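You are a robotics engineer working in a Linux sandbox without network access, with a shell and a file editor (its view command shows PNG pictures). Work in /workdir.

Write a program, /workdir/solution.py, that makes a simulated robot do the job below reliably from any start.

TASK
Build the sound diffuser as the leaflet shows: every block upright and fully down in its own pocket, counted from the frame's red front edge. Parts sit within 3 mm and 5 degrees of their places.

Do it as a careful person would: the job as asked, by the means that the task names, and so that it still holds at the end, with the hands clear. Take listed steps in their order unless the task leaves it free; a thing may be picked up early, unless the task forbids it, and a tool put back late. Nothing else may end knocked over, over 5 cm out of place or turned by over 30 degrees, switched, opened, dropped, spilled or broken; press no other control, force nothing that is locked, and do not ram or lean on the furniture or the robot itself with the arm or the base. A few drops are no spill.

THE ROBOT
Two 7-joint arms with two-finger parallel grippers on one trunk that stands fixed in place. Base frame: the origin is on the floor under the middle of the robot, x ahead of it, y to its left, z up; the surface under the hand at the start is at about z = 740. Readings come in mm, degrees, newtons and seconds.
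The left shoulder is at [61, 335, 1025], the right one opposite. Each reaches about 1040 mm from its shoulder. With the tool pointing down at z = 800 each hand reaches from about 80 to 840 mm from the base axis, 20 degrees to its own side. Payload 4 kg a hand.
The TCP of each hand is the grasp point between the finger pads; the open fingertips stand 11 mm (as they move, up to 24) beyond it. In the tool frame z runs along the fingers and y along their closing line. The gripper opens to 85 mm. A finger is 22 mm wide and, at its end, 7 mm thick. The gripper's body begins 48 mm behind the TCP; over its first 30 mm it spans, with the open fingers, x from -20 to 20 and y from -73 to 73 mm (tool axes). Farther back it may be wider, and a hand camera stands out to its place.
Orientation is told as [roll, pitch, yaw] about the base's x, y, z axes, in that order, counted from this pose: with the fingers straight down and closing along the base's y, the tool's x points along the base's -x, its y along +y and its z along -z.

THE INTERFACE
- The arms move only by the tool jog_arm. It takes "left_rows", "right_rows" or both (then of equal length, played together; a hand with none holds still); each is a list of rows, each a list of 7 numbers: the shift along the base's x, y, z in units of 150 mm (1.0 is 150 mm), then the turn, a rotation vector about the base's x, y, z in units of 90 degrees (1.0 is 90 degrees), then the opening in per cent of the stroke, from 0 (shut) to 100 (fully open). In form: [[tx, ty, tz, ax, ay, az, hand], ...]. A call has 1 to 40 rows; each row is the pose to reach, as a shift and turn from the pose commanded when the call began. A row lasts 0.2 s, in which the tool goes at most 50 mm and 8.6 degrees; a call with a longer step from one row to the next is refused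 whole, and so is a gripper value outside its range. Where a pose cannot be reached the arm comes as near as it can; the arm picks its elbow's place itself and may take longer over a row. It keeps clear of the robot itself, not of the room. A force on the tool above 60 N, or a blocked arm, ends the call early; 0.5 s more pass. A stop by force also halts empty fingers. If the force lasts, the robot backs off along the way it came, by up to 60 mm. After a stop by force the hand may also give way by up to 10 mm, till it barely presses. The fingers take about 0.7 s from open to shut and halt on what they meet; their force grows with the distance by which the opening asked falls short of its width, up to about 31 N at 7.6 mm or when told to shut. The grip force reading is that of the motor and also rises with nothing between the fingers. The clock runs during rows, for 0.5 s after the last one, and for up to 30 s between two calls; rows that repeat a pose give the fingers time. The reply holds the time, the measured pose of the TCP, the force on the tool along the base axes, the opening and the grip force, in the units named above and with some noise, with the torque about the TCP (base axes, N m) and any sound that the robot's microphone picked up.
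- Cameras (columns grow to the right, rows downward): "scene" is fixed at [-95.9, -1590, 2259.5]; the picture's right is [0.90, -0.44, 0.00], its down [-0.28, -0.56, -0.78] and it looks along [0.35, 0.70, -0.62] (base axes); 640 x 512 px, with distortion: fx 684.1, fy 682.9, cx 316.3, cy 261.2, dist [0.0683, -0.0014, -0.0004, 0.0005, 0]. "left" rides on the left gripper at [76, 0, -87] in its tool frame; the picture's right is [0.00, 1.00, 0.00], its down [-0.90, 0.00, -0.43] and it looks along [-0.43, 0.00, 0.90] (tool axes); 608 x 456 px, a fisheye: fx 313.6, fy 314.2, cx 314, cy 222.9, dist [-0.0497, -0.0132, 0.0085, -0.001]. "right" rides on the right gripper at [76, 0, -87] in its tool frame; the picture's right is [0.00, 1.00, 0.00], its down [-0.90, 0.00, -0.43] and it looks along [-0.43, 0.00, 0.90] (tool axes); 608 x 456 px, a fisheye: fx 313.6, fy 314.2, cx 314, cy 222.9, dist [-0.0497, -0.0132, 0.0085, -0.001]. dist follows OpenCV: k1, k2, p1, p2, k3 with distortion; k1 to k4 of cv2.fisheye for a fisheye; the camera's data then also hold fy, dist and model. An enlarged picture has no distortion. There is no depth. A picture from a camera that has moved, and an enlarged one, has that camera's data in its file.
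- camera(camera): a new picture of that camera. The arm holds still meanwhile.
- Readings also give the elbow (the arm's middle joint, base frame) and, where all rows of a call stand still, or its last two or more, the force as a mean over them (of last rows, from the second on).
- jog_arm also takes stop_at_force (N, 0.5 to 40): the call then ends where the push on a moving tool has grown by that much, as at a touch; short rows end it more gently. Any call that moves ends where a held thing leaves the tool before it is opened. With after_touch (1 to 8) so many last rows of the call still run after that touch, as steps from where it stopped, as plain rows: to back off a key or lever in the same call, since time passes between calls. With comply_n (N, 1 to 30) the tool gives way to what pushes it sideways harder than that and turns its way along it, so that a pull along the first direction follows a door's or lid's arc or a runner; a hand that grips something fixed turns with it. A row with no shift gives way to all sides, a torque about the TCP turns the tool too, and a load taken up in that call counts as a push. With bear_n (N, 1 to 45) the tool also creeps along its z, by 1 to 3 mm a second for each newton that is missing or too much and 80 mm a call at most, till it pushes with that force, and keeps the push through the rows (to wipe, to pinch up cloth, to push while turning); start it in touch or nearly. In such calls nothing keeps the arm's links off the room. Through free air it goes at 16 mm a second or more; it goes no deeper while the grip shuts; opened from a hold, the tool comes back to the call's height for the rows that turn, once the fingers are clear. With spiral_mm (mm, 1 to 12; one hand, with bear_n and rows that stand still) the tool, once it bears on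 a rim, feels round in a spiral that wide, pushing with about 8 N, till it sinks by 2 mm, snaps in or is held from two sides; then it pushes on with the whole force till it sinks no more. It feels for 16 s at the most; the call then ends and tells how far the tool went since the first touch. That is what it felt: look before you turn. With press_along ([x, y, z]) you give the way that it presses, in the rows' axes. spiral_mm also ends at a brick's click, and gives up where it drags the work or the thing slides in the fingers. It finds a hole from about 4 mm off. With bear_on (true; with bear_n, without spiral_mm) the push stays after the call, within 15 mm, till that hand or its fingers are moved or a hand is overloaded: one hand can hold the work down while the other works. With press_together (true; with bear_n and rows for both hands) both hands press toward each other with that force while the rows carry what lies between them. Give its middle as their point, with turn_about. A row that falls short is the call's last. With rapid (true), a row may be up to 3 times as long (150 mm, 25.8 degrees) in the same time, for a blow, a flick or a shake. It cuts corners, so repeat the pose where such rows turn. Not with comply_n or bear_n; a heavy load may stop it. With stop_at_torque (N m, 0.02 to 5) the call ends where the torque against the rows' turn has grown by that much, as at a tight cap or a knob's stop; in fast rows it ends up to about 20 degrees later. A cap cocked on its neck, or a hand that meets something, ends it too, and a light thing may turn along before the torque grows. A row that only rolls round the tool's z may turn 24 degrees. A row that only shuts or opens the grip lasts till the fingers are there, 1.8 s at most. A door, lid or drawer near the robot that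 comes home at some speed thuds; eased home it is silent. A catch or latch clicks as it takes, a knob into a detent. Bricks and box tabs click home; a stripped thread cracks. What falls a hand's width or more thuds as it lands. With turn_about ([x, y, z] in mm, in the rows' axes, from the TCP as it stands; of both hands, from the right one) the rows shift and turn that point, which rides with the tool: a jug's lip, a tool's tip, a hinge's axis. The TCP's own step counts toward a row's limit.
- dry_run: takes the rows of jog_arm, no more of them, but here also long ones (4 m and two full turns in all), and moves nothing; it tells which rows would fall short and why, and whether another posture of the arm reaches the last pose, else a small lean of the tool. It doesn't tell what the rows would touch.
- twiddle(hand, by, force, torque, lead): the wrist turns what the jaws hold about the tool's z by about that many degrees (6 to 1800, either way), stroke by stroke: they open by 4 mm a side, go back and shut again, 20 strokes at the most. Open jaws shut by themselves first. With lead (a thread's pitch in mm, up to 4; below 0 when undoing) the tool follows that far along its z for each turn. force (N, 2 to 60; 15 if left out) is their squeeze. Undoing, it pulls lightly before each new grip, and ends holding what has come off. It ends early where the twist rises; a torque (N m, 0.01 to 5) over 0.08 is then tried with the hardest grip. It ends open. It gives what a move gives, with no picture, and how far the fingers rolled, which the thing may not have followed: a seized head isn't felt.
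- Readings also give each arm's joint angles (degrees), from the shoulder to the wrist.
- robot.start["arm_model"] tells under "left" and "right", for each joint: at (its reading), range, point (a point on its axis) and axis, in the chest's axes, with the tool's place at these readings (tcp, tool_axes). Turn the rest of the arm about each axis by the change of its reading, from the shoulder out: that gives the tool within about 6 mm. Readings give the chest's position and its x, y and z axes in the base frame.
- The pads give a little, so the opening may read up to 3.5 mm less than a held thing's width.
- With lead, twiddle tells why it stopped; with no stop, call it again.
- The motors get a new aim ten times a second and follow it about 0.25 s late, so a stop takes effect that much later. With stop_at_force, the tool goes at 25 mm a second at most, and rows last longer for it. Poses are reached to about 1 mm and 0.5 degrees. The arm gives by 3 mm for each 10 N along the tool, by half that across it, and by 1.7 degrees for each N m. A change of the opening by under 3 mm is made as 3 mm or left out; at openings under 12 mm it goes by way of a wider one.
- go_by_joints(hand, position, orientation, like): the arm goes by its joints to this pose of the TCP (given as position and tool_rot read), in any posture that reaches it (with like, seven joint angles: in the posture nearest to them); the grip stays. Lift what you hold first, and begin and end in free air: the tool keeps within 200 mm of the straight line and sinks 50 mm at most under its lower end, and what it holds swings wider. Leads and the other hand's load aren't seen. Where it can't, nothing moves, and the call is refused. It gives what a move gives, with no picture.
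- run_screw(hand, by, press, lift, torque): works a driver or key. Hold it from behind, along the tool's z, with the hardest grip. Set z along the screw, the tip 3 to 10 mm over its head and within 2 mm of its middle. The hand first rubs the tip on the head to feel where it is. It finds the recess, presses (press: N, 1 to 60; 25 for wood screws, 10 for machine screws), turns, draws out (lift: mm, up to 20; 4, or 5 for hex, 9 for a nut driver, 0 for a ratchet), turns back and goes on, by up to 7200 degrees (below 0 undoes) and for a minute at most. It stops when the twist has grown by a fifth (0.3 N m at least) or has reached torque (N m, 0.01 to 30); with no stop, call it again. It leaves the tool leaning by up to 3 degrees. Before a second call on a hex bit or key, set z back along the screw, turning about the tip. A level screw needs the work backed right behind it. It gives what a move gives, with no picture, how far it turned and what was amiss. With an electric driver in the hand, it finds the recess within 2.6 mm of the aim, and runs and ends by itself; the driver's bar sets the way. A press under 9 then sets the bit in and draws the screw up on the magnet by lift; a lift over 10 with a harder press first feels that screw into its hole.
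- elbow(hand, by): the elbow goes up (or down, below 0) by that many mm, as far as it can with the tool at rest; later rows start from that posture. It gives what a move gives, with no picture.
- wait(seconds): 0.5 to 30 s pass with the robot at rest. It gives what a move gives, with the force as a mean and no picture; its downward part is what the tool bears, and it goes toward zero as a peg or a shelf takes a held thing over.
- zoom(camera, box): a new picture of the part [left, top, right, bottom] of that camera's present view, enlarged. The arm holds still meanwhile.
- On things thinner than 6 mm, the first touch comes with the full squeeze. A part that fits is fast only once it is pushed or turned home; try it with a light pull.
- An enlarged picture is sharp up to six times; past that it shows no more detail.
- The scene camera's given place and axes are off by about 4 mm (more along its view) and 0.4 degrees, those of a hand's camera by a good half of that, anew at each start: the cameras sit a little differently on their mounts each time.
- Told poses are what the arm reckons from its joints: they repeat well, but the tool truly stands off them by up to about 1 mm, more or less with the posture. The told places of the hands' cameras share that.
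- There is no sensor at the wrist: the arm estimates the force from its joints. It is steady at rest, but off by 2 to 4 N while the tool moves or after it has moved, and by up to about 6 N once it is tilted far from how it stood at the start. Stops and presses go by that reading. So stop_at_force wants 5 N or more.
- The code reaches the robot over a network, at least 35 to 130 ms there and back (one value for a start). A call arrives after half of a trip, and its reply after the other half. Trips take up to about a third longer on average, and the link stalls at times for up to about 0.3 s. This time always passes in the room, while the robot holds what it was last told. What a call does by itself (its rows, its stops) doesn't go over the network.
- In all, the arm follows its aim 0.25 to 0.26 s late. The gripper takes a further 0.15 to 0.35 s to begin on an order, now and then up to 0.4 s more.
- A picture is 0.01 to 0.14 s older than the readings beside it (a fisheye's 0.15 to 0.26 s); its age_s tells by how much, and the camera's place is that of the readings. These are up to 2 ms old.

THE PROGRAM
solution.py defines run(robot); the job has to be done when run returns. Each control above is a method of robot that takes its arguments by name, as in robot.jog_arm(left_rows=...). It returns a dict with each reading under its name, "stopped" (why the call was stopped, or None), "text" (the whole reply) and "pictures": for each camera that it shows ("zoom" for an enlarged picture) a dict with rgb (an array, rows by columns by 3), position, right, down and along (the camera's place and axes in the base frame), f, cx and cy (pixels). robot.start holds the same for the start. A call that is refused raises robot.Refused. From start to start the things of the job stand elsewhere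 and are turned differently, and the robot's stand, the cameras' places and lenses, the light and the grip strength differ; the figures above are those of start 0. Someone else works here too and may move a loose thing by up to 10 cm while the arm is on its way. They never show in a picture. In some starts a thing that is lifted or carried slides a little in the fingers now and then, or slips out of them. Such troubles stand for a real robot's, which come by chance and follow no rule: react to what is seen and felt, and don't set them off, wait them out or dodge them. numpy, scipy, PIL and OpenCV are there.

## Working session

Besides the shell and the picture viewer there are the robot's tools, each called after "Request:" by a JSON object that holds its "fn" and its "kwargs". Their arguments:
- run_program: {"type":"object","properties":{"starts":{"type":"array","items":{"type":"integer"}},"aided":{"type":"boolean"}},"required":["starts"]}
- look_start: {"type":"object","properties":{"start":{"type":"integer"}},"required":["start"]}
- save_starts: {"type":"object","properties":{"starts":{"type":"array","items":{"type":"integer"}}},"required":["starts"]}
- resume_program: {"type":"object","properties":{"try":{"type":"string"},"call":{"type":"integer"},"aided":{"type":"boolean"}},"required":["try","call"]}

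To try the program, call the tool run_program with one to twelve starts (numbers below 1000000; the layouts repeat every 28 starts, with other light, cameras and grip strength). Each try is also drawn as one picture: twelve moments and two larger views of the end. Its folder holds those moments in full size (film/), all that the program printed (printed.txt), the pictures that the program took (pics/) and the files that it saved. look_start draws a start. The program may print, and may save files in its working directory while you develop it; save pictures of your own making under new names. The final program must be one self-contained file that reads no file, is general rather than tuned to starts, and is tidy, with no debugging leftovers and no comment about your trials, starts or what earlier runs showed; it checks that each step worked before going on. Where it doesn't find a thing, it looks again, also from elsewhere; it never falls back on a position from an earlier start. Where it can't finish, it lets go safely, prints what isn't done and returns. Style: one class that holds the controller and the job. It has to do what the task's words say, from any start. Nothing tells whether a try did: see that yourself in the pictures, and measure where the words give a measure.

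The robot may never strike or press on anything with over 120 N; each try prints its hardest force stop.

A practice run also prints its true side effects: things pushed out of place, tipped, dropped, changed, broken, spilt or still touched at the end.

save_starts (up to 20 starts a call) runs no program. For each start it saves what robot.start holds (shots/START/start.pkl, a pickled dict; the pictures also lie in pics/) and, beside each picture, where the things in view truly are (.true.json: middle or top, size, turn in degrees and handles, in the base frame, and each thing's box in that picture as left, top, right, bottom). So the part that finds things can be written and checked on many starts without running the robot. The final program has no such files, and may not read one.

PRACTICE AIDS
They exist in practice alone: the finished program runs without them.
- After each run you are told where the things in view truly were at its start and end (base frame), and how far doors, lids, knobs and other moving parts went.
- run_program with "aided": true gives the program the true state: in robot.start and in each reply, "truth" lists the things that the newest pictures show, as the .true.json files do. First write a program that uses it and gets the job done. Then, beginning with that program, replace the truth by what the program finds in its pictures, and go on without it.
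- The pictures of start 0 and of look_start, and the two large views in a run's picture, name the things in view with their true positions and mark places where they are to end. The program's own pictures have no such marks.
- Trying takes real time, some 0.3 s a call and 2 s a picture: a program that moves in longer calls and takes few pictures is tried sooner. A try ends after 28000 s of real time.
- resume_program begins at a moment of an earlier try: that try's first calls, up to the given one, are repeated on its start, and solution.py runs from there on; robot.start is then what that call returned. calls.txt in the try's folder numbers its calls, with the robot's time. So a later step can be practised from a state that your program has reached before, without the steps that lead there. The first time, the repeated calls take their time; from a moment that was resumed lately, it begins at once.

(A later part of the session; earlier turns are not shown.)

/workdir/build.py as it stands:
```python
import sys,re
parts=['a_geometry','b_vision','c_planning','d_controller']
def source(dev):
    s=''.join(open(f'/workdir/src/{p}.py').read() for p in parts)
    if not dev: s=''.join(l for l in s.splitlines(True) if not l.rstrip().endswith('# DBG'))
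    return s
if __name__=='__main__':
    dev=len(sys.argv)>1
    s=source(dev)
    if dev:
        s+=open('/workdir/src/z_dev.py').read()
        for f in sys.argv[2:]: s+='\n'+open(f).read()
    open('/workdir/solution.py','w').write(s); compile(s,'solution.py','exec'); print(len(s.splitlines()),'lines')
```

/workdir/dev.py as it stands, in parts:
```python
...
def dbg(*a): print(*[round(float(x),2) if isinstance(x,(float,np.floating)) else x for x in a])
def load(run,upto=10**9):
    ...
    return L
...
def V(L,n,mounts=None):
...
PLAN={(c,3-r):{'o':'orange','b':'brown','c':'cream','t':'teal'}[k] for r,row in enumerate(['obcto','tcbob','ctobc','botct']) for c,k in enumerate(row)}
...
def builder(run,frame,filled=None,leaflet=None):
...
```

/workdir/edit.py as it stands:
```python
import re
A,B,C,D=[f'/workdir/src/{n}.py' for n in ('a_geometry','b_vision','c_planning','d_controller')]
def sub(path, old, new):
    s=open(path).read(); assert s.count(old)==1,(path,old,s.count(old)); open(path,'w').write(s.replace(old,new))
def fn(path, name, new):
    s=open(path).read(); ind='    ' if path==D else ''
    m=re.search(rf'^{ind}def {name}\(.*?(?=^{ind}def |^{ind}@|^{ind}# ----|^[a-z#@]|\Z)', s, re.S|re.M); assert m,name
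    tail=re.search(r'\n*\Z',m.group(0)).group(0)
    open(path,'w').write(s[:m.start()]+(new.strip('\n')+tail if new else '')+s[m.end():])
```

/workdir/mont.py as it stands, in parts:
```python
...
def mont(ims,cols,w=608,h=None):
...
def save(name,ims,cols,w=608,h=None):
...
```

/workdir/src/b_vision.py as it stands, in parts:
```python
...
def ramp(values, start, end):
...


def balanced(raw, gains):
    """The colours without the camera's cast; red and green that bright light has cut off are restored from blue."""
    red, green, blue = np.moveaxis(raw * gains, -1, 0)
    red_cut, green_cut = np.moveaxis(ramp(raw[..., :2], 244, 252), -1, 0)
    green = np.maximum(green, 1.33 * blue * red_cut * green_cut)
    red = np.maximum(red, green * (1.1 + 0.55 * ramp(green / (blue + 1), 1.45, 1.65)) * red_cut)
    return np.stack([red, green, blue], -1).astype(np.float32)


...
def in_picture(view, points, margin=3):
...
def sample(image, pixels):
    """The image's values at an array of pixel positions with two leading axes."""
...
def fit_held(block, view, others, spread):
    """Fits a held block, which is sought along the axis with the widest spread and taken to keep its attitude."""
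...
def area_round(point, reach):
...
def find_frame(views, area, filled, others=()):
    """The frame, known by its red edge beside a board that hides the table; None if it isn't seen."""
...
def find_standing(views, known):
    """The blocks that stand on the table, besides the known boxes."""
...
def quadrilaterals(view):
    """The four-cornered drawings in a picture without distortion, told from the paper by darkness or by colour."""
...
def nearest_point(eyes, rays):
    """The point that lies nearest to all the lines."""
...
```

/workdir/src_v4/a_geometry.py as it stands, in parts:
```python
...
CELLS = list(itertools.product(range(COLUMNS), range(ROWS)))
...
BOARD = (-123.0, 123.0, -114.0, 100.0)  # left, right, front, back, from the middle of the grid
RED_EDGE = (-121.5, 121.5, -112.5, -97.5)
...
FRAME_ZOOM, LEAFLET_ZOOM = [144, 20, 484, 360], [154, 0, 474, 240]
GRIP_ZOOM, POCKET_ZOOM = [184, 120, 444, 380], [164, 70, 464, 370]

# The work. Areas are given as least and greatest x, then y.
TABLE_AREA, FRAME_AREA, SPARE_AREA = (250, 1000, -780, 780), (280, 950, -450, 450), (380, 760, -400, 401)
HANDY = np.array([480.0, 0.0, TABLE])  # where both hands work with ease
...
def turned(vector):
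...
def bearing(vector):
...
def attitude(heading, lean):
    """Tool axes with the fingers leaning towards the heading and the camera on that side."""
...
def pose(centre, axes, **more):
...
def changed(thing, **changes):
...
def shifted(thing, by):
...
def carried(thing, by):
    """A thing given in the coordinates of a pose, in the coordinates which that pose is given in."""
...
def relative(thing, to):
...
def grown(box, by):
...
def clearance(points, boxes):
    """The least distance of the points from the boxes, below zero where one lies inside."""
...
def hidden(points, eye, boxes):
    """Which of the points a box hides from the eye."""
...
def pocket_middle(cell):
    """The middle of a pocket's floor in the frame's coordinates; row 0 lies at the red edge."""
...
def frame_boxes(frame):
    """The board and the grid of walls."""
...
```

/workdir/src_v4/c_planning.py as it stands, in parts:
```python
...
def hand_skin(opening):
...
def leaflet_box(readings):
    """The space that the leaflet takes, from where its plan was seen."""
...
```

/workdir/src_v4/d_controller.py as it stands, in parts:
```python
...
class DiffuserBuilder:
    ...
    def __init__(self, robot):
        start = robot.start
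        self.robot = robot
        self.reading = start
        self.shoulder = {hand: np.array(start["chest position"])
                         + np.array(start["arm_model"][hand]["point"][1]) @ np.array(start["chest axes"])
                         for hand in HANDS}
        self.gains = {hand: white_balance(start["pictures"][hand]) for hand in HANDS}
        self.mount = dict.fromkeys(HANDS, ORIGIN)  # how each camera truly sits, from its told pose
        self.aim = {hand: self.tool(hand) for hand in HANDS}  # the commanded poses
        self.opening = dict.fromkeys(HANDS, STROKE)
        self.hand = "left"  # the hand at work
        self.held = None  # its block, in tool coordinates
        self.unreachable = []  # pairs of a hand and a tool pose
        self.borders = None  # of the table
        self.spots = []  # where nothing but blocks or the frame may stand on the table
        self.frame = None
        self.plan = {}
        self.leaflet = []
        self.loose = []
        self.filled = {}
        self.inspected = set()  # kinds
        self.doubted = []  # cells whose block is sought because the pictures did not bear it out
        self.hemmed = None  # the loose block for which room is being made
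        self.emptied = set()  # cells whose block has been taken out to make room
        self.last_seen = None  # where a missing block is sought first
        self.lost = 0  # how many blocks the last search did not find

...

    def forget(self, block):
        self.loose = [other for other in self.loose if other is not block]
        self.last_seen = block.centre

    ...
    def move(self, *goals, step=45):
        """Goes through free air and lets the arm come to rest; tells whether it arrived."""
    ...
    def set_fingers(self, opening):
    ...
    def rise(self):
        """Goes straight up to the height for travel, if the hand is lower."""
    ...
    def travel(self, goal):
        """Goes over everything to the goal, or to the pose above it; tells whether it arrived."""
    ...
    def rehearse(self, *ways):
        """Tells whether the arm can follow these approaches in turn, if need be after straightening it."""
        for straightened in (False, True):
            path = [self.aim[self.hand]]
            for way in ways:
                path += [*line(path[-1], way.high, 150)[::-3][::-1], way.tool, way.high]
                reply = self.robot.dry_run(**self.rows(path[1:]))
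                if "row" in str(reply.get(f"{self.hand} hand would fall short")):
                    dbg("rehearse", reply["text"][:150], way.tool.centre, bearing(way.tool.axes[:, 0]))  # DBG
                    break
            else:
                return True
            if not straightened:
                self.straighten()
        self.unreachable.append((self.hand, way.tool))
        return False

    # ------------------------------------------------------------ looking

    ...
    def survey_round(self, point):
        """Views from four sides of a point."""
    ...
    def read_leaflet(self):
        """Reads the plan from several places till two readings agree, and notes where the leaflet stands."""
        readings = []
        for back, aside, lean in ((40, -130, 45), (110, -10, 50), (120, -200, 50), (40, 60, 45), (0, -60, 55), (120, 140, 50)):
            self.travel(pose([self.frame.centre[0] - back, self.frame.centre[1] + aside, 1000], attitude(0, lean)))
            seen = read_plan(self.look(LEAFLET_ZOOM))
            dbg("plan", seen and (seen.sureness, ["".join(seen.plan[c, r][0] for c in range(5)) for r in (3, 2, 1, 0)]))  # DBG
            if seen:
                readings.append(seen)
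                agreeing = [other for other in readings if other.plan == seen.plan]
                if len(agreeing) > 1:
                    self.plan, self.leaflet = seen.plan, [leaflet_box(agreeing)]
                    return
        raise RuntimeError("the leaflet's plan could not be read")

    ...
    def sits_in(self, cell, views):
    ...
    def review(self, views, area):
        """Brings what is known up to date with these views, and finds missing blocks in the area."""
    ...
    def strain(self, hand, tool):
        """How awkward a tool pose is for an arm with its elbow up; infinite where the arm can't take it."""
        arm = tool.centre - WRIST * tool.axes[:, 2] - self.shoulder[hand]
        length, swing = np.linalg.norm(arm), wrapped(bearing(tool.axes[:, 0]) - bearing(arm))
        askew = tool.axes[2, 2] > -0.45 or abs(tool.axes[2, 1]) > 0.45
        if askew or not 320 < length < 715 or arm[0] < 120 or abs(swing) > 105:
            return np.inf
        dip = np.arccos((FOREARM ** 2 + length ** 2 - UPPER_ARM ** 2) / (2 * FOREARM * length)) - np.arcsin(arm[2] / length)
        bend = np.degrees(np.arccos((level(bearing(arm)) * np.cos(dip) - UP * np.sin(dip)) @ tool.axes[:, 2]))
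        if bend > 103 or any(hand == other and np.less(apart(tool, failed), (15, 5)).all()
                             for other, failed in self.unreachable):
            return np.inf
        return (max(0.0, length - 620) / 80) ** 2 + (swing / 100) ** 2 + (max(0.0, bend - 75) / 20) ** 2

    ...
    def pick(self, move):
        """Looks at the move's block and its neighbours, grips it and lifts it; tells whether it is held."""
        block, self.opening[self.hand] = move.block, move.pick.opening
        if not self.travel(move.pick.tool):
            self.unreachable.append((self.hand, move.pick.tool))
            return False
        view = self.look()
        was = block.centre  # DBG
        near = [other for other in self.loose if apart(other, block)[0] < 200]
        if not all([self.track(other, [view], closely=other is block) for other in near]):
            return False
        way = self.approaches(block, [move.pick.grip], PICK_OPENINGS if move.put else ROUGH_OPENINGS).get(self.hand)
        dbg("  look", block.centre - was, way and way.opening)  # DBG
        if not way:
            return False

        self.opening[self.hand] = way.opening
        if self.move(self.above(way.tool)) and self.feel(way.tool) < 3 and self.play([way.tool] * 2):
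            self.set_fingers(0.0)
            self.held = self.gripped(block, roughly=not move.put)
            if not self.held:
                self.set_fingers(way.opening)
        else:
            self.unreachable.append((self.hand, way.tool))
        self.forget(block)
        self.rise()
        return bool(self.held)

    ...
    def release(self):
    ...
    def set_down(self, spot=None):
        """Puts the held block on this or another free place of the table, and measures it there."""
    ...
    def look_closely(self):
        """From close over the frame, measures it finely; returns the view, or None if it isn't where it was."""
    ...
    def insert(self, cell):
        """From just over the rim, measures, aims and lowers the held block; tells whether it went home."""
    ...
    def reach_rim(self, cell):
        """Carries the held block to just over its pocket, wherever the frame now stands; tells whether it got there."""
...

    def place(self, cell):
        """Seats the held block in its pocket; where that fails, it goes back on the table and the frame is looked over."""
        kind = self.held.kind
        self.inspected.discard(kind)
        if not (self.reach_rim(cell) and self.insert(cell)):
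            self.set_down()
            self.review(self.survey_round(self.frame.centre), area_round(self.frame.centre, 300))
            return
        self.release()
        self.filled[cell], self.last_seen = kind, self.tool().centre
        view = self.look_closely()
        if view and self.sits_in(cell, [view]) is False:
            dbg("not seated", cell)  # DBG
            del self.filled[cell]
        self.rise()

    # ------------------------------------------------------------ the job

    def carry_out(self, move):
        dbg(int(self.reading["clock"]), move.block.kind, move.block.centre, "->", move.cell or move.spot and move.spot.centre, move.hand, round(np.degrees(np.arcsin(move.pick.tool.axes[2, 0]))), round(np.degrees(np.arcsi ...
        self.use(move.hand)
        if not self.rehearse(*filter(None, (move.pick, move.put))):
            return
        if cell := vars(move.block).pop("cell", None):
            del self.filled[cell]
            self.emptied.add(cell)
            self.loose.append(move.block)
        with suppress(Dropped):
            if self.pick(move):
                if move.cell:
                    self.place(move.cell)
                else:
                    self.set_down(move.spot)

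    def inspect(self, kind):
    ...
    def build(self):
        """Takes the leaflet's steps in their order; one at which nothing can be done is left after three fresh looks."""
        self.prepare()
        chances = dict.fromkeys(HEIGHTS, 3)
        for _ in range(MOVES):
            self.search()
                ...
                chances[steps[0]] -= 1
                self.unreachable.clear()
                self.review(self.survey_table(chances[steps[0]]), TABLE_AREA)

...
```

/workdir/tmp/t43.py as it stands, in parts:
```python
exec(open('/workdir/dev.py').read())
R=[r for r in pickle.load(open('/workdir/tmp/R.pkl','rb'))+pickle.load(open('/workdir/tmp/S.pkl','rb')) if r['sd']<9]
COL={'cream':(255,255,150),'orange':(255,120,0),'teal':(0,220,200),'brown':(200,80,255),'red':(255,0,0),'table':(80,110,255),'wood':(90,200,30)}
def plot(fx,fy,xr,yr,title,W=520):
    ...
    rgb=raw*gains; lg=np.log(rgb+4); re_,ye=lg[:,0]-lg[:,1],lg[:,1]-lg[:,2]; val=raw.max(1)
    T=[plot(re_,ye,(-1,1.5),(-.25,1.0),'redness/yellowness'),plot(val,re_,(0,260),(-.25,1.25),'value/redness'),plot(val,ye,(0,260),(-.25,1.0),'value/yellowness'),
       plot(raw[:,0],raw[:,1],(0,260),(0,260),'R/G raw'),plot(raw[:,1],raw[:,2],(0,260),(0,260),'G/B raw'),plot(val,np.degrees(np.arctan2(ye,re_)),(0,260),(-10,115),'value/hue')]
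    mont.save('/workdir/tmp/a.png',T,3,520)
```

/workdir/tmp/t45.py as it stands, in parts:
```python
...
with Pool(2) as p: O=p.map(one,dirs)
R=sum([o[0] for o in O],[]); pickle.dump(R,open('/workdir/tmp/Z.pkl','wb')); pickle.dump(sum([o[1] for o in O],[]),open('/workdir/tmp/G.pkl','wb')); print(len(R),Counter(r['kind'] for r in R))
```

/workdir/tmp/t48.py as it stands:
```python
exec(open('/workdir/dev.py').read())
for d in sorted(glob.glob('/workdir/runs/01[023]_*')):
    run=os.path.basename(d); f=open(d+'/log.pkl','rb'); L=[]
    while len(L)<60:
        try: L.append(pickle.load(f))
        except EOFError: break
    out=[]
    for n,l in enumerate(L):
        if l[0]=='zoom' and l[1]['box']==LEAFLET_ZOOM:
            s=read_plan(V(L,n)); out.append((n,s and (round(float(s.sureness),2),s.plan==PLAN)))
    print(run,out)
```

```bash
cd /workdir && cat > tmp/t49.py <<'EOF'
exec(open('/workdir/dev.py').read())
R=[]
left,right,front,back=BOARD; board=np.float32([[left,front],[left,back],[right,back],[right,front]])
patch=np.stack(np.meshgrid(*[np.linspace(-12,12,5)]*2),-1).reshape(-1,2); spots=np.array([pocket_middle(c)[:2]+patch for c in CELLS])
edge=np.column_stack([np.linspace(-110,110,25),np.full(25,np.mean(RED_EDGE[2:]))])[None]
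T=[]
for d in sorted(glob.glob('/workdir/runs/01[023]_*')):
    run=os.path.basename(d); f=open(d+'/log.pkl','rb'); L=[]
    while len(L)<60:
        try: L.append(pickle.load(f))
        except EOFError: break
    out=[]
    for n,l in enumerate(L):
        if l[0]=='zoom' and l[1]['box']==LEAFLET_ZOOM:
            v=V(L,n); best=None
            for quad,q in itertools.product(quadrilaterals(v),range(4)):
                quad=np.roll(quad,q,axis=0); m=cv2.getPerspectiveTransform(board,quad); px=cv2.perspectiveTransform(spots,m)
                teal=sample(v.colours['teal'],px).mean(1); sc=np.mean(np.abs(teal-[PLAN[c]=='teal' for c in CELLS]))
                red=sample(v.colours['red'],cv2.perspectiveTransform(edge,m)).mean()
                if sc<0.08 and (best is None or red>best[0]): best=(red,sample(v.rgb,px).mean(1),sample(v.rgb,cv2.perspectiveTransform(edge,m)).mean(1)[0])
            out.append((n,best and round(float(best[0]),2)))
            if best:
                R+=[dict(kind=PLAN[c],rgb=x,gains=np.ones(3),sd=0,tag=(run,n)) for c,x in zip(CELLS,best[1])]+[dict(kind='red',rgb=best[2],gains=np.ones(3),sd=0)]
            else: T.append(np.uint8(np.clip(v.rgb,0,255)))
    print(run,out)
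pickle.dump(R,open('/workdir/tmp/P.pkl','wb'))
mont.save('/workdir/tmp/b.png',T,4,380)
EOF
python3 tmp/t49.py
cat > tmp/t46.py <<'EOF'
__name__='x'
exec(open('/workdir/tmp/t43.py').read().replace("pickle.load(open('/workdir/tmp/R.pkl','rb'))+pickle.load(open('/workdir/tmp/S.pkl','rb'))","pickle.load(open('/workdir/tmp/P.pkl','rb'))"))
rgb=raw*gains; lg=np.log(rgb+4); re_,ye=lg[:,0]-lg[:,1],lg[:,1]-lg[:,2]; val=rgb.max(1)
T=[plot(re_,ye,(-.5,1),(-.25,1.0),'redness/yellowness',440),plot(np.log((val+4)/100),re_,(-1.5,1),(-.25,1),'logvalue/redness',440),plot(re_+.12*np.log((val+4)/100),np.degrees(np.arctan2(ye,re_)),(0,.75),(-10,115),'glow/hue',440)]
mont.save('/workdir/tmp/a.png',T,3,440)
EOF
python3 tmp/t46.py
```

```text
010_start1 [(43, None), (45, None)]
010_start4 [(42, None), (44, None), (46, None), (48, None), (50, None)]
010_start5 [(42, None), (44, None)]
010_start6 [(43, None), (45, None)]
012_start10 [(45, None), (47, None)]
012_start5 [(45, None), (47, None)]
012_start6 [(45, None), (47, None)]
012_start7 [(45, None), (47, None)]
012_start8 [(45, None), (47, None)]
012_start9 [(44, None), (46, None)]
013_start1 [(45, None), (47, None)]
013_start11 [(45, None), (47, None)]
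013_start12 [(45, None), (47, None), (49, None), (51, None), (53, None), (55, None)]
013_start13 [(45, None), (47, None), (49, None)]
013_start28 [(45, None), (47, None)]
013_start30 [(44, None), (46, None)]
013_start31 [(45, None), (47, None)]
013_start33 [(45, None), (47, None)]
013_start34 [(45, None), (47, None)]
013_start37 [(44, None), (46, None)]
013_start4 [(44, None), (46, None), (48, None), (50, None), (52, None)]
013_start57 [(45, None), (47, None)]Traceback (most recent call last):
  File "/workdir/tmp/t46.py", line 3, in <module>
    rgb=raw*gains; lg=np.log(rgb+4); re_,ye=lg[:,0]-lg[:,1],lg[:,1]-lg[:,2]; val=rgb.max(1)
                                            ~~^^^^^
IndexError: too many indices for array: array is 1-dimensional, but 2 were indexed
```

View /workdir/tmp/a.png

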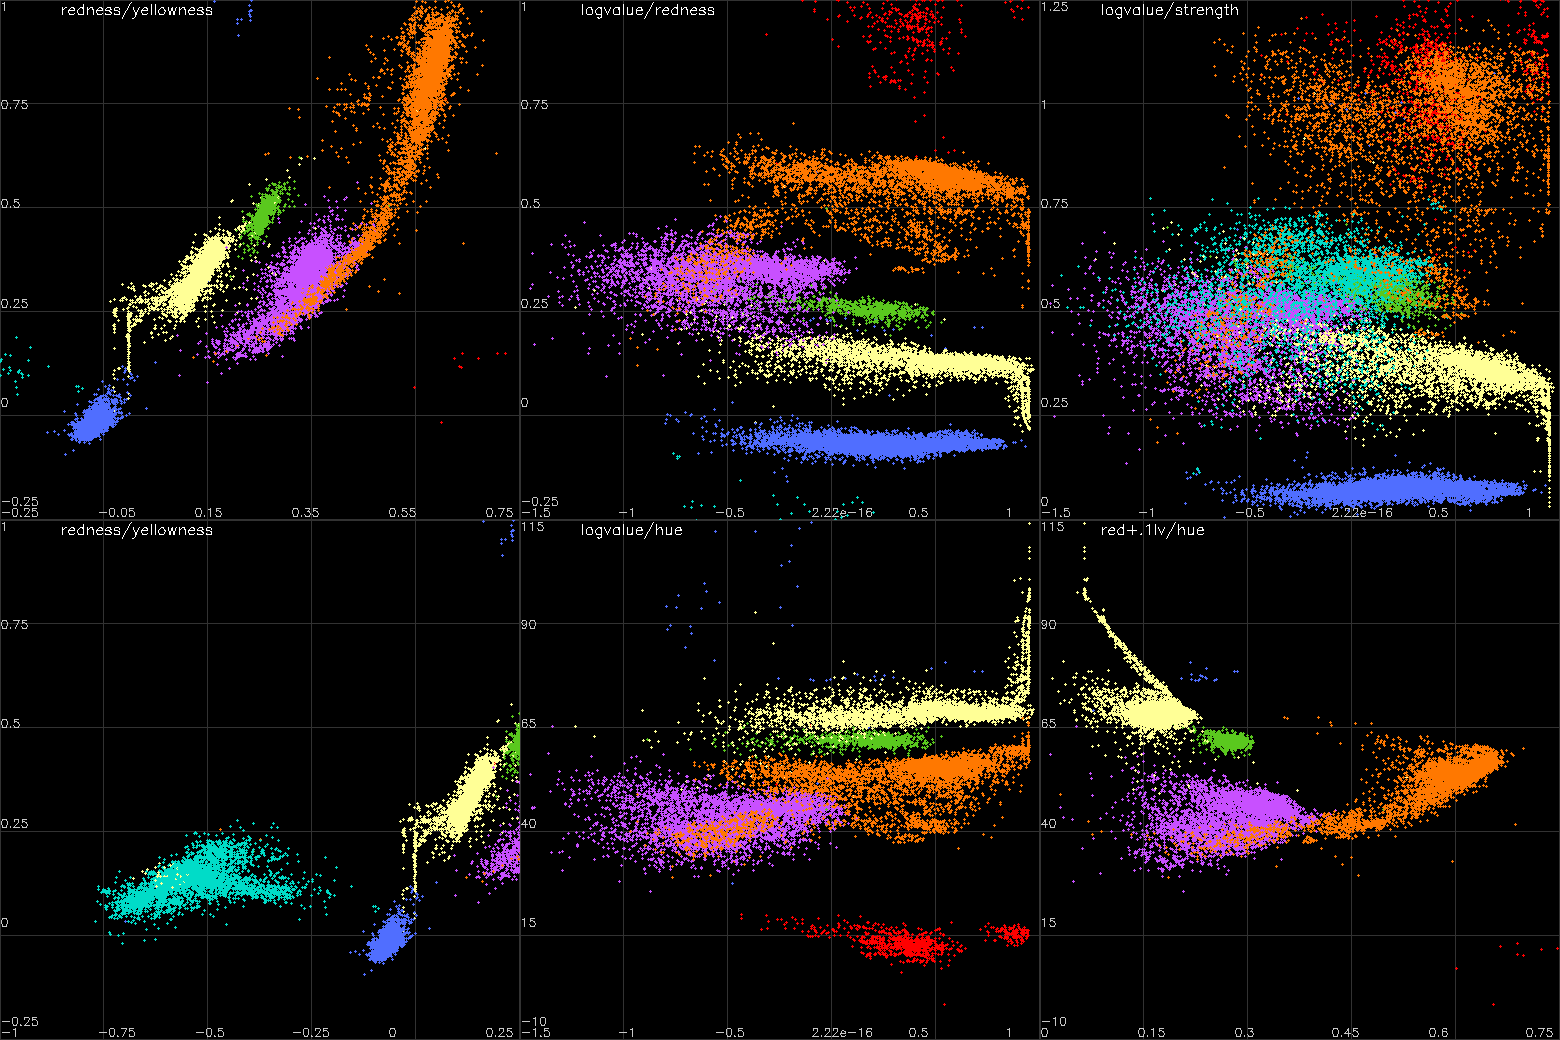

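View /workdir/tmp/b.png

```text
read_image /workdir/tmp/b.png failed: ret.returncode=1, ret.stderr=b'convert: the picture is 1520x5320 pixels; each side may be at most 4096\n'
```

```bash
cd /workdir && cat > tmp/t50.py <<'EOF'
exec(open('/workdir/dev.py').read())
L=load('013_start11',50); v=V(L,45); print(v.rgb.shape,v.rgb.dtype,v.rgb.mean((0,1)))
print(len(list(quadrilaterals(v))))
import inspect
print(open('/workdir/src/b_vision.py').read().split('def quadrilaterals')[1][:2600])
EOF
python3 tmp/t50.py; grep -n "^def \|^# ---" src/b_vision.py | tail -12
```

```text
(608, 608, 3) float32 [156.02 137.59 102.  ]
22
(view):
    """The four-cornered drawings in a picture without distortion, told from the paper by darkness or by colour."""
    grey = view.rgb[..., 2]
    paper = cv2.blur(cv2.dilate(cv2.medianBlur(grey, 5), np.ones((61, 61), np.uint8)), (61, 61))
    inks = [grey < share * paper for share in (0.8, 0.7, 0.6)]
    inks += [cv2.morphologyEx(np.uint8(view.colours["strength"] > least), cv2.MORPH_CLOSE, np.ones((5, 5)))
             for least in (0.18, 0.24, 0.3)]
    for ink, thin in itertools.product(inks, (7, 13)):
        ink = cv2.morphologyEx(np.uint8(ink), cv2.MORPH_OPEN, np.ones((thin, thin)))
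        ink = cv2.morphologyEx(ink, cv2.MORPH_CLOSE, np.ones((3, 3)))
        for contour in cv2.findContours(ink, cv2.RETR_LIST, cv2.CHAIN_APPROX_NONE)[0]:
            hull = cv2.convexHull(contour)
            quad = cv2.approxPolyDP(hull, 0.03 * cv2.arcLength(hull, True), True)
            if len(quad) == 4 and cv2.contourArea(quad) > max(3000, 0.9 * cv2.contourArea(hull)):
                yield quad[:, 0].astype(np.float32)


def read_plan(view):
    """The leaflet's view from above: which kind goes in which pocket, and the drawing's corner rays."""
    left, right, front, back = BOARD
    board = np.float32([[left, front], [left, back], [right, back], [right, front]])
    patch = np.stack(np.meshgrid(*[np.linspace(-12, 12, 5)] * 2), -1).reshape(-1, 2)
    spots = np.array([pocket_middle(cell)[:2] + patch for cell in CELLS])
    edge = np.column_stack([np.linspace(-110, 110, 25), np.full(25, np.mean(RED_EDGE[2:]))])[None]
    kinds, best = list(HEIGHTS), None
    for quad, quarter in itertools.product(quadrilaterals(view), range(4)):
        quad = np.roll(quad, quarter, axis=0)
        mapping = cv2.getPerspectiveTransform(board, quad)
        red = sample(view.colours["red"], cv2.perspectiveTransform(edge, mapping)).mean()
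        pixels = cv2.perspectiveTransform(spots, mapping)
        votes = np.array([sample(view.colours[kind], pixels).mean(1) for kind in kinds])
        ranked = np.sort(votes, axis=0)
        sureness = min(red, (ranked[-1] - ranked[-2]).min())
        if sureness > (best.sureness if best else 0.25) and len(set(votes.argmax(0))) == len(kinds):
            rays = unit(np.column_stack([(quad - view.middle) / view.focal, np.ones(4)]) @ view.camera.axes.T)
            best = SimpleNamespace(plan={cell: kinds[index] for cell, index in zip(CELLS, votes.argmax(0))},
                                   sureness=sureness, eye=view.camera.centre, rays=rays)
    return best


def nearest_point(eyes, rays):
    """The point that lies nearest to a
437:# ---------------------------------------------------------------- finding a block that has fallen
439:def with_evidence(view, kind, known, borders):
462:def evidence_at(view, points):
468:def pose_scores(views, half, centres, axes):
482:def likely_poses(views, kind, near):
497:def laid_flat(block):
505:def fit_fallen(views, kind, near, known):
518:def find_fallen(views, area, kind, known, borders):
534:# ---------------------------------------------------------------- the leaflet
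536:def quadrilaterals(view):
553:def read_plan(view):
576:def nearest_point(eyes, rays):
```

```bash
cd /workdir && python3 - <<'EOF'
from edit import *
sub(B,"ramp(raw[..., :2], 244, 252)","ramp(raw[..., :2].astype(float), 244, 252)")
EOF
python3 tmp/t48.py; python3 tmp/t49.py | grep None; python3 tmp/t46.py; python3 -c "
import sys; sys.path.insert(0,'/workdir')
from PIL import Image
a=Image.open('/workdir/tmp/a.png'); b=Image.open('/workdir/tmp/b.png'); print(a.size,b.size)
c=Image.new('RGB',(max(a.width,b.width),a.height+min(b.height,760))); c.paste(a,(0,0)); c.paste(b,(0,a.height)); c.save('/workdir/tmp/a.png')"
```

```text
010_start1 [(43, (1.0, True)), (45, (1.0, True))]
010_start4 [(42, (1.0, True)), (44, None), (46, None), (48, (0.34, True)), (50, (1.0, True))]
010_start5 [(42, (0.99, True)), (44, (0.99, True))]
010_start6 [(43, (1.0, True)), (45, (1.0, True))]
012_start10 [(45, (1.0, True)), (47, (1.0, True))]
012_start5 [(45, (0.98, True)), (47, (0.97, True))]
012_start6 [(45, (1.0, True)), (47, (1.0, True))]
012_start7 [(45, (1.0, True)), (47, (1.0, True))]
012_start8 [(45, (1.0, True)), (47, (1.0, True))]
012_start9 [(44, (1.0, True)), (46, (1.0, True))]
013_start1 [(45, (1.0, True)), (47, (1.0, True))]
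013_start11 [(45, (1.0, True)), (47, (0.99, True))]
013_start12 [(45, (0.66, True)), (47, (0.75, True)), (49, (0.77, True)), (51, None), (53, (0.81, True)), (55, None)]
013_start13 [(45, (1.0, True)), (47, None), (49, (1.0, True))]
013_start28 [(45, (0.96, True)), (47, (0.98, True))]
013_start30 [(44, (1.0, True)), (46, (1.0, True))]
013_start31 [(45, (1.0, True)), (47, (1.0, True))]
013_start33 [(45, (1.0, True)), (47, (1.0, True))]
013_start34 [(45, (1.0, True)), (47, (1.0, True))]
013_start37 [(44, (1.0, True)), (46, (1.0, True))]
013_start4 [(44, (1.0, True)), (46, None), (48, None), (50, (0.27, True)), (52, (1.0, True))]
013_start57 [(45, (1.0, True)), (47, (1.0, True))]
010_start4 [(42, 1.0), (44, None), (46, None), (48, 1.0), (50, 1.0)]
013_start12 [(45, 0.84), (47, 1.0), (49, 0.97), (51, None), (53, 1.0), (55, None)]
013_start13 [(45, 1.0), (47, None), (49, 1.0)]
013_start4 [(44, 1.0), (46, None), (48, None), (50, 1.0), (52, 1.0)]
(1320, 440) (1520, 760)
```

View /workdir/tmp/a.png

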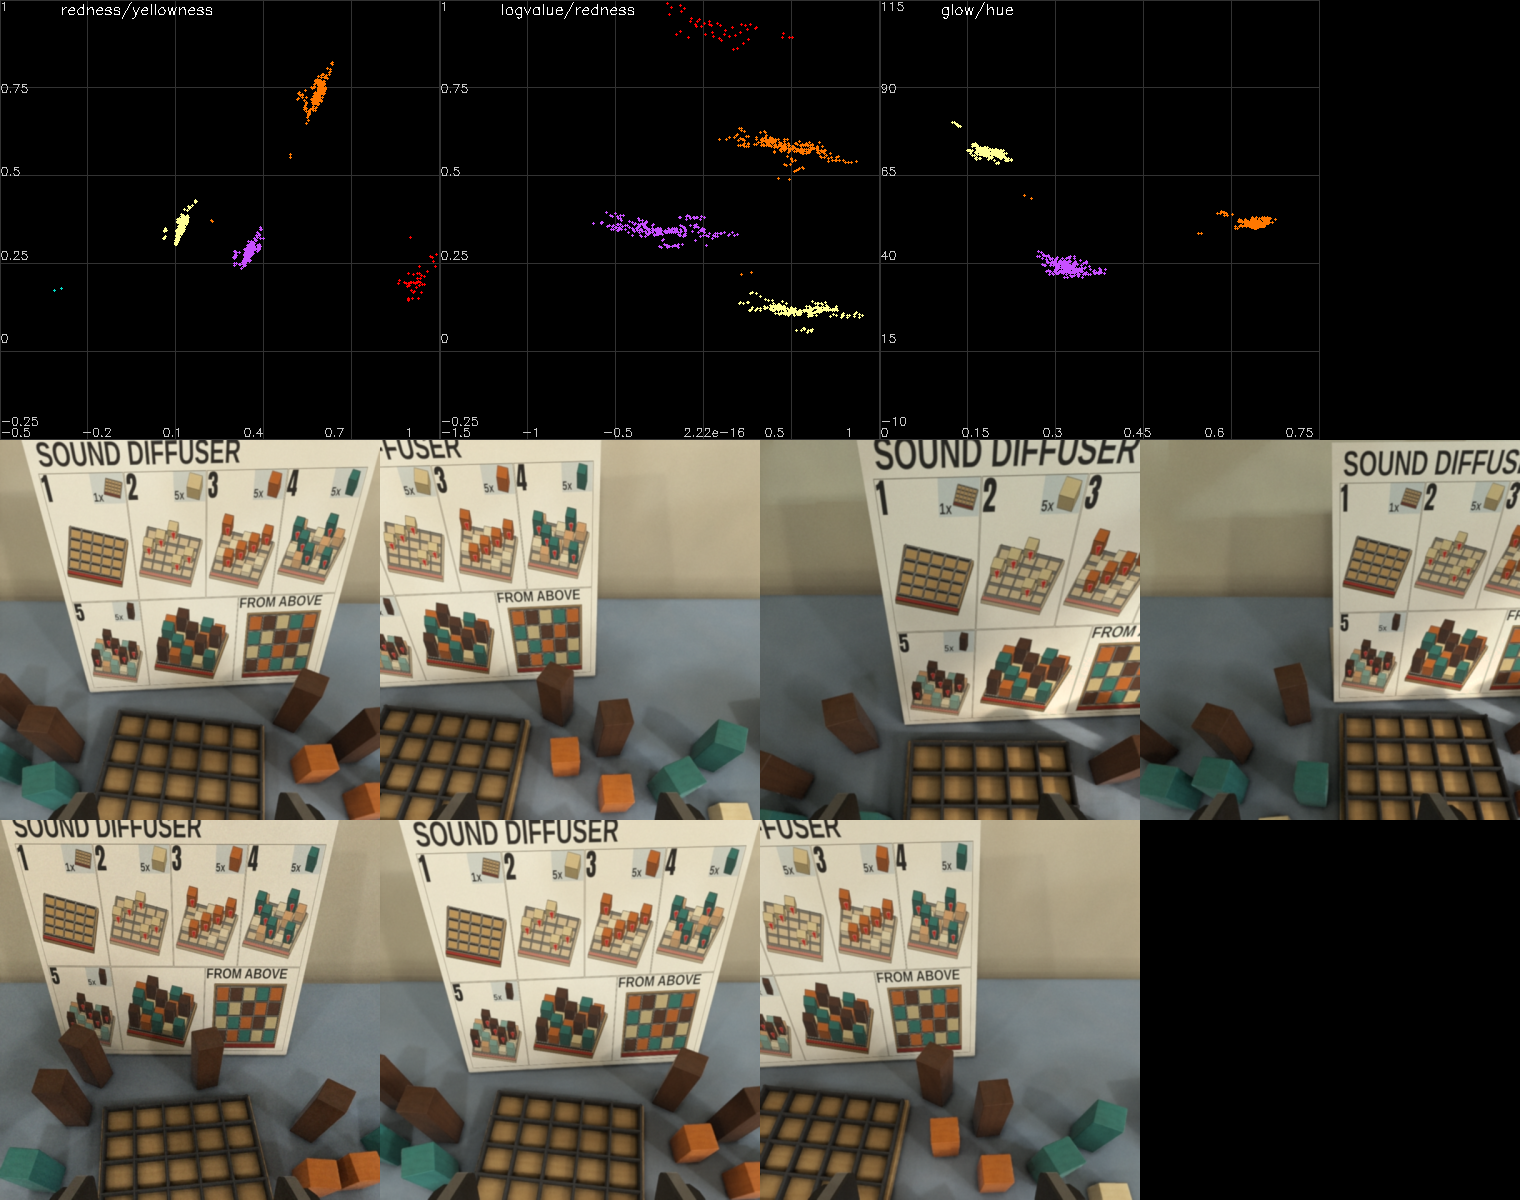

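```bash
cd /workdir && cat > tmp/t51.py <<'EOF'
exec(open('/workdir/dev.py').read())
from multiprocessing import Pool
def one(d):
    run=os.path.basename(d); f=open(d+'/log.pkl','rb'); L=[]
    while len(L)<60:
        try: L.append(pickle.load(f))
        except EOFError: break
    t=open(d+'/debug.txt').read(); M={}
    for h,a,b in re.findall(r'mount (\w+) \[([^\]]*)\] \[([^\]]*)\]',t): M[h]=pose(np.array(a.split(),float),turned(np.array(b.split(),float)))
    views=[V(L,n,M) for n,l in enumerate(L) if l[0]=='camera'][:8]
    frame=find_frame(views,FRAME_AREA,{})
    Z=[V(L,n,M) for n,l in enumerate(L) if l[0]=='zoom' and l[1]['box']==LEAFLET_ZOOM]
    S=[s for s in map(read_plan,Z) if s and s.sureness>.5]
    C=np.array([nearest_point([s.eye for s in S],[s.rays[c] for s in S]) for c in range(4)]); box=leaflet_box(S)
    blocks=find_standing(views,frame_boxes(frame)+[box])
    T=L[0][2]['truth']; T=T if isinstance(T,list) else T['things']
    err=[min(np.linalg.norm(b.centre-x['centre']) for b in blocks if b.kind in x['name']) for x in T if 'block' in x['name']]
    z=Z[0]; cam=relative(z.told,z.tool)
    return run,frame,C,box,blocks,max(err),(cam,z.focal,z.middle),sorted(round(b.support,2) for b in blocks)
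dirs=sorted(glob.glob('/workdir/runs/01[23]_*'))
with Pool(2) as p: O=p.map(one,dirs)
pickle.dump(O,open('/workdir/tmp/O.pkl','wb'))
for run,frame,C,box,blocks,err,cam,sup in O: print(run,np.int32(frame.centre[:2]),round(frame.support,2),'plan',np.int32(C.mean(0)-frame.centre),'n',round(bearing(box.axes[:,2])),len(blocks),list(Counter(b.kind for b in blocks).values()),'err',round(err,1),np.array(sup[:3]))
EOF
time python3 tmp/t51.py
```

```text
012_start10 [674 -76] 0.6 plan [188  -7  61] n -175 20 [5, 5, 5, 5] err 1.9 [0.5  0.52 0.56]
012_start5 [728   0] 0.77 plan [ 198 -160   62] n -180 20 [5, 5, 5, 5] err 3.0 [0.71 0.72 0.72]
012_start6 [ 708 -105] 0.79 plan [ 236 -172   62] n -179 20 [5, 5, 5, 5] err 3.4 [0.62 0.71 0.74]
012_start7 [624 -55] 0.77 plan [219 -77  57] n -175 20 [5, 5, 5, 5] err 1.8 [0.7  0.71 0.74]
012_start8 [676 -99] 0.78 plan [ 207 -215   60] n -173 20 [5, 5, 5, 5] err 2.3 [0.69 0.74 0.74]
012_start9 [655  43] 0.71 plan [178   1  58] n 166 20 [5, 5, 5, 5] err 3.0 [0.7  0.72 0.74]
013_start1 [ 722 -148] 0.81 plan [ 223 -154   59] n -178 20 [5, 5, 5, 5] err 1.7 [0.7  0.73 0.77]
013_start11 [650 -10] 0.72 plan [170 -29  60] n 171 20 [5, 5, 5, 5] err 1.7 [0.63 0.63 0.7 ]
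013_start12 [ 695 -166] 0.78 plan [ 182 -203   58] n -178 20 [5, 5, 5, 5] err 2.8 [0.55 0.55 0.6 ]
013_start13 [594 -65] 0.76 plan [ 247 -111   57] n 177 20 [5, 5, 5, 5] err 1.7 [0.69 0.71 0.73]
013_start28 [699 -49] 0.82 plan [218 -50  57] n -173 20 [5, 5, 5, 5] err 1.4 [0.69 0.74 0.78]
013_start30 [544  33] 0.7 plan [ 253 -188   60] n -176 20 [5, 5, 5, 5] err 2.2 [0.66 0.66 0.67]
013_start31 [ 499 -149] 0.68 plan [278 -29  58] n 171 20 [5, 5, 5, 5] err 1.9 [0.71 0.72 0.73]
013_start33 [729  -1] 0.73 plan [ 200 -159   59] n -179 20 [5, 5, 5, 5] err 1.9 [0.7  0.71 0.73]
013_start34 [ 707 -104] 0.69 plan [ 236 -173   59] n -177 20 [5, 5, 5, 5] err 2.2 [0.58 0.58 0.6 ]
013_start37 [654  43] 0.77 plan [174   0  60] n 166 20 [5, 5, 5, 5] err 2.2 [0.75 0.76 0.76]
013_start4 [653  46] 0.79 plan [ 217 -162   60] n -175 20 [5, 5, 5, 5] err 1.6 [0.75 0.76 0.77]
013_start57 [ 722 -148] 0.81 plan [ 224 -154   59] n -176 20 [5, 5, 5, 5] err 2.1 [0.64 0.66 0.7 ]
real	1m8.186s
user	2m12.697s
sys	0m0.918s
```

```bash
cd /workdir && cat > tmp/t52.py <<'EOF'
exec(open('/workdir/dev.py').read())
O=pickle.load(open('/workdir/tmp/O.pkl','rb')); b=builder('013_start12',None); rng=np.random.default_rng(0)
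cands=list(itertools.product((-40,0,40,80,120),(-240,-180,-120,-60,0,60),(28,35,42,50),(1000,1050)))
cases=[]
for run,frame,C,box,blocks,err,cam,sup in O:
    for k in range(12):
        j=np.array([rng.uniform(-20,20),rng.uniform(-50,50),0])*(k>0); s=np.array([0,rng.uniform(-40,40),0])*(k>0)
        cases.append((frame,C+s,shifted(box,s),[grown(shifted(x,j),3) for x in blocks if x.kind=='brown'],cam))
ok=np.zeros((len(cands),len(cases)),bool); room=np.full(len(cands),1000.); reach=np.zeros(len(cands))
for i,(back,aside,lean,z) in enumerate(cands):
    for k,(frame,C,box,browns,(cam,f,m)) in enumerate(cases):
        tool=pose([frame.centre[0]-back,frame.centre[1]+aside,z],attitude(0,lean)); c=carried(cam,tool)
        v=SimpleNamespace(camera=c,focal=f,middle=m,fisheye=None,rgb=np.zeros((608,608,3)))
        P=np.concatenate([C[a]+np.linspace(0,1,8)[:,None]*(C[(a+1)%4]-C[a]) for a in range(4)])
        r=b.strain('right',tool)<np.inf; reach[i]+=r/len(cases)
        ok[i,k]=r and in_picture(v,P,15).all() and not hidden(P,c.centre,browns).any()
        if k%12==0: room[i]=min(room[i],clearance(tool.centre+hand_skin(85.)[::10]@tool.axes.T,[box]))
for i in np.argsort(-ok.mean(1))[:12]: print(cands[i],round(ok[i].mean(),2),round(room[i]),round(reach[i],2))
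got=np.zeros(len(cases)); print('greedy')
used=[]
for _ in range(9):
    i=max((i for i in range(len(cands)) if i not in used and room[i]>120 and reach[i]>.9),key=lambda i:(ok[i]*0.4**got).sum()); used.append(i); got+=ok[i]
    print(cands[i],round(ok[i].mean(),2),round(room[i]),round(reach[i],2),'two+',round((got>=2).mean(),3),'min',got.min())
EOF
time python3 tmp/t52.py
```

```text
(-40, -120, 35, 1050) 1.0 205 1.0
(-40, -120, 28, 1050) 1.0 205 1.0
(-40, -120, 42, 1050) 0.99 205 1.0
(-40, -60, 35, 1050) 0.99 204 1.0
(-40, -120, 35, 1000) 0.98 180 1.0
(-40, -120, 42, 1000) 0.98 180 1.0
(-40, -120, 50, 1050) 0.98 205 1.0
(-40, -60, 42, 1050) 0.98 203 1.0
(0, -120, 28, 1050) 0.98 239 1.0
(-40, -120, 28, 1000) 0.97 180 1.0
(-40, -60, 50, 1050) 0.97 202 1.0
(-40, -60, 28, 1050) 0.97 205 1.0
greedy
(-40, -120, 28, 1050) 1.0 205 1.0 two+ 0.0 min 0.0
(-40, -120, 35, 1050) 1.0 205 1.0 two+ 0.995 min 0.0
(-40, -120, 42, 1050) 0.99 205 1.0 two+ 0.995 min 0.0
(-40, -60, 35, 1050) 0.99 204 1.0 two+ 0.995 min 0.0
(-40, -120, 35, 1000) 0.98 180 1.0 two+ 0.995 min 0.0
(-40, -60, 28, 1050) 0.97 205 1.0 two+ 0.995 min 0.0
(-40, -120, 28, 1000) 0.97 180 1.0 two+ 0.995 min 0.0
(-40, -180, 35, 1050) 0.95 203 1.0 two+ 0.995 min 0.0
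(-40, -120, 42, 1000) 0.98 180 1.0 two+ 0.995 min 0.0
real	0m32.982s
user	0m32.805s
sys	0m0.143s
```

```bash
cd /workdir && cat > tmp/e43.py <<'EOF'
import sys; sys.path.insert(0,'/workdir')
from edit import *
sub(D,'''        for back, aside, lean in ((40, -130, 45), (110, -10, 50), (120, -200, 50), (40, 60, 45), (0, -60, 55), (120, 140, 50)):
            self.travel(pose([self.frame.centre[0] - back, self.frame.centre[1] + aside, 1000], attitude(0, lean)))
''','''        for ahead, aside, lean in LEAFLET_VIEWS:
            self.travel(pose(self.frame.centre + [ahead, aside, 310], attitude(0, lean)))
''')
sub(A,'''GRIP_ZOOM, POCKET_ZOOM = [184, 120, 444, 380], [164, 70, 464, 370]
''','''GRIP_ZOOM, POCKET_ZOOM = [184, 120, 444, 380], [164, 70, 464, 370]
LEAFLET_VIEWS = ((30, -150, 35), (30, -40, 35), (0, -240, 35), (0, 60, 35), (-40, -100, 45), (-110, -200, 50),
                 (-110, -10, 50), (-60, 160, 45))  # ahead and left of the frame, and the lean
''')
sub(D,'''        self.unreachable = []  # pairs of a hand and a tool pose
''','''        self.avoided = []  # pairs of a hand and a tool pose at which something has failed
''')
sub(D,'''        self.unreachable.append((self.hand, way.tool))
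        return False

    # ------------------------------------------------------------ looking''','''        self.avoid(way)
        return False

    # ------------------------------------------------------------ looking''')
sub(D,'''    def forget(self, block):''','''    def avoid(self, way):
        self.avoided.append((self.hand, way.tool))

    def forget(self, block):''')
sub(D,"for other, failed in self.unreachable):","for other, failed in self.avoided):")
sub(D,'''        if not self.travel(move.pick.tool):
            self.unreachable.append((self.hand, move.pick.tool))
''','''        if not self.travel(move.pick.tool):
''')
sub(D,'''                self.set_fingers(way.opening)
        else:
            self.unreachable.append((self.hand, way.tool))
''','''                self.set_fingers(way.opening)
''')
sub(D,'''            self.unreachable.append((self.hand, way.tool))
            return None
''','''            self.avoid(way)
            return None
''')
sub(D,"self.unreachable.clear()","self.avoided.clear()")
fn(D,'place','''
    def place(self, cell):
        """Seats the held block in its pocket; tells whether it went home and was let go."""
        kind = self.held.kind
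        self.inspected.discard(kind)
        if not (self.reach_rim(cell) and self.insert(cell)):
            return False
        self.release()
        self.filled[cell], self.last_seen = kind, self.tool().centre
        view = self.look_closely()
        if view and self.sits_in(cell, [view]) is False:
            dbg("not seated", cell)  # DBG
            del self.filled[cell]
        self.rise()
        return True
''')
sub(D,'''    def carry_out(self, move):
''','''    def carry_out(self, move):
        """Makes a move. A block that doesn't go home is put back on the table, and the frame is looked over."""
''')
sub(D,'''            if self.pick(move):
                if move.cell:
                    self.place(move.cell)
                else:
                    self.set_down(move.spot)
''','''            if not self.pick(move):
                self.avoid(move.pick)
            elif not move.cell:
                self.set_down(move.spot)
            elif not self.place(move.cell):
                self.avoid(move.put)
                self.set_down()
                self.review(self.survey_round(self.frame.centre), area_round(self.frame.centre, 300))
''')
EOF
python3 tmp/e43.py; grep -n unreachable src/*.py
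cat > tmp/t53.py <<'EOF'
exec(open('/workdir/dev.py').read())
from multiprocessing import Pool
G=pickle.load(open('/workdir/tmp/G.pkl','rb'))
def one(run):
    f=open(f'/workdir/runs/{run}/log.pkl','rb'); L=[]
    while True:
        try: L.append(pickle.load(f))
        except EOFError: break
    out=[]
    for r,n,b,cam,sup in G:
        if r!=run: continue
        v=changed(V(L,n),cover=[],camera=cam); f=fit_held(b,v,[],(3,1,0)); out.append((r,n,b.kind,sup,f.support,np.linalg.norm(f.centre-b.centre)))
    return out
with Pool(2) as p: O=sum(p.map(one,sorted({g[0] for g in G})),[])
print(np.percentile([o[3] for o in O],[0,2,5,10,25,50]),np.percentile([o[4] for o in O],[0,2,5,10,25,50]),np.percentile([o[5] for o in O],[50,90,99,100]))
for o in sorted(O,key=lambda o:o[4])[:6]: print(o[:4],round(o[4],2),round(o[5],1))
EOF
python3 tmp/t53.py
```

```text
[0.22 0.27 0.38 0.68 0.75 0.83] [0.11 0.66 0.69 0.72 0.77 0.86] [0.52 0.98 1.56 1.78]
('013_start4', 162, 'cream', 1.0) 0.11 0.1
('013_start13', 407, 'orange', 0.29) 0.56 0.2
('013_start1', 348, 'teal', 0.63) 0.6 0.2
('013_start13', 483, 'orange', 0.38) 0.61 0.4
('013_start13', 84, 'cream', 0.72) 0.62 0.2
('013_start11', 163, 'cream', 0.63) 0.63 0.0
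```

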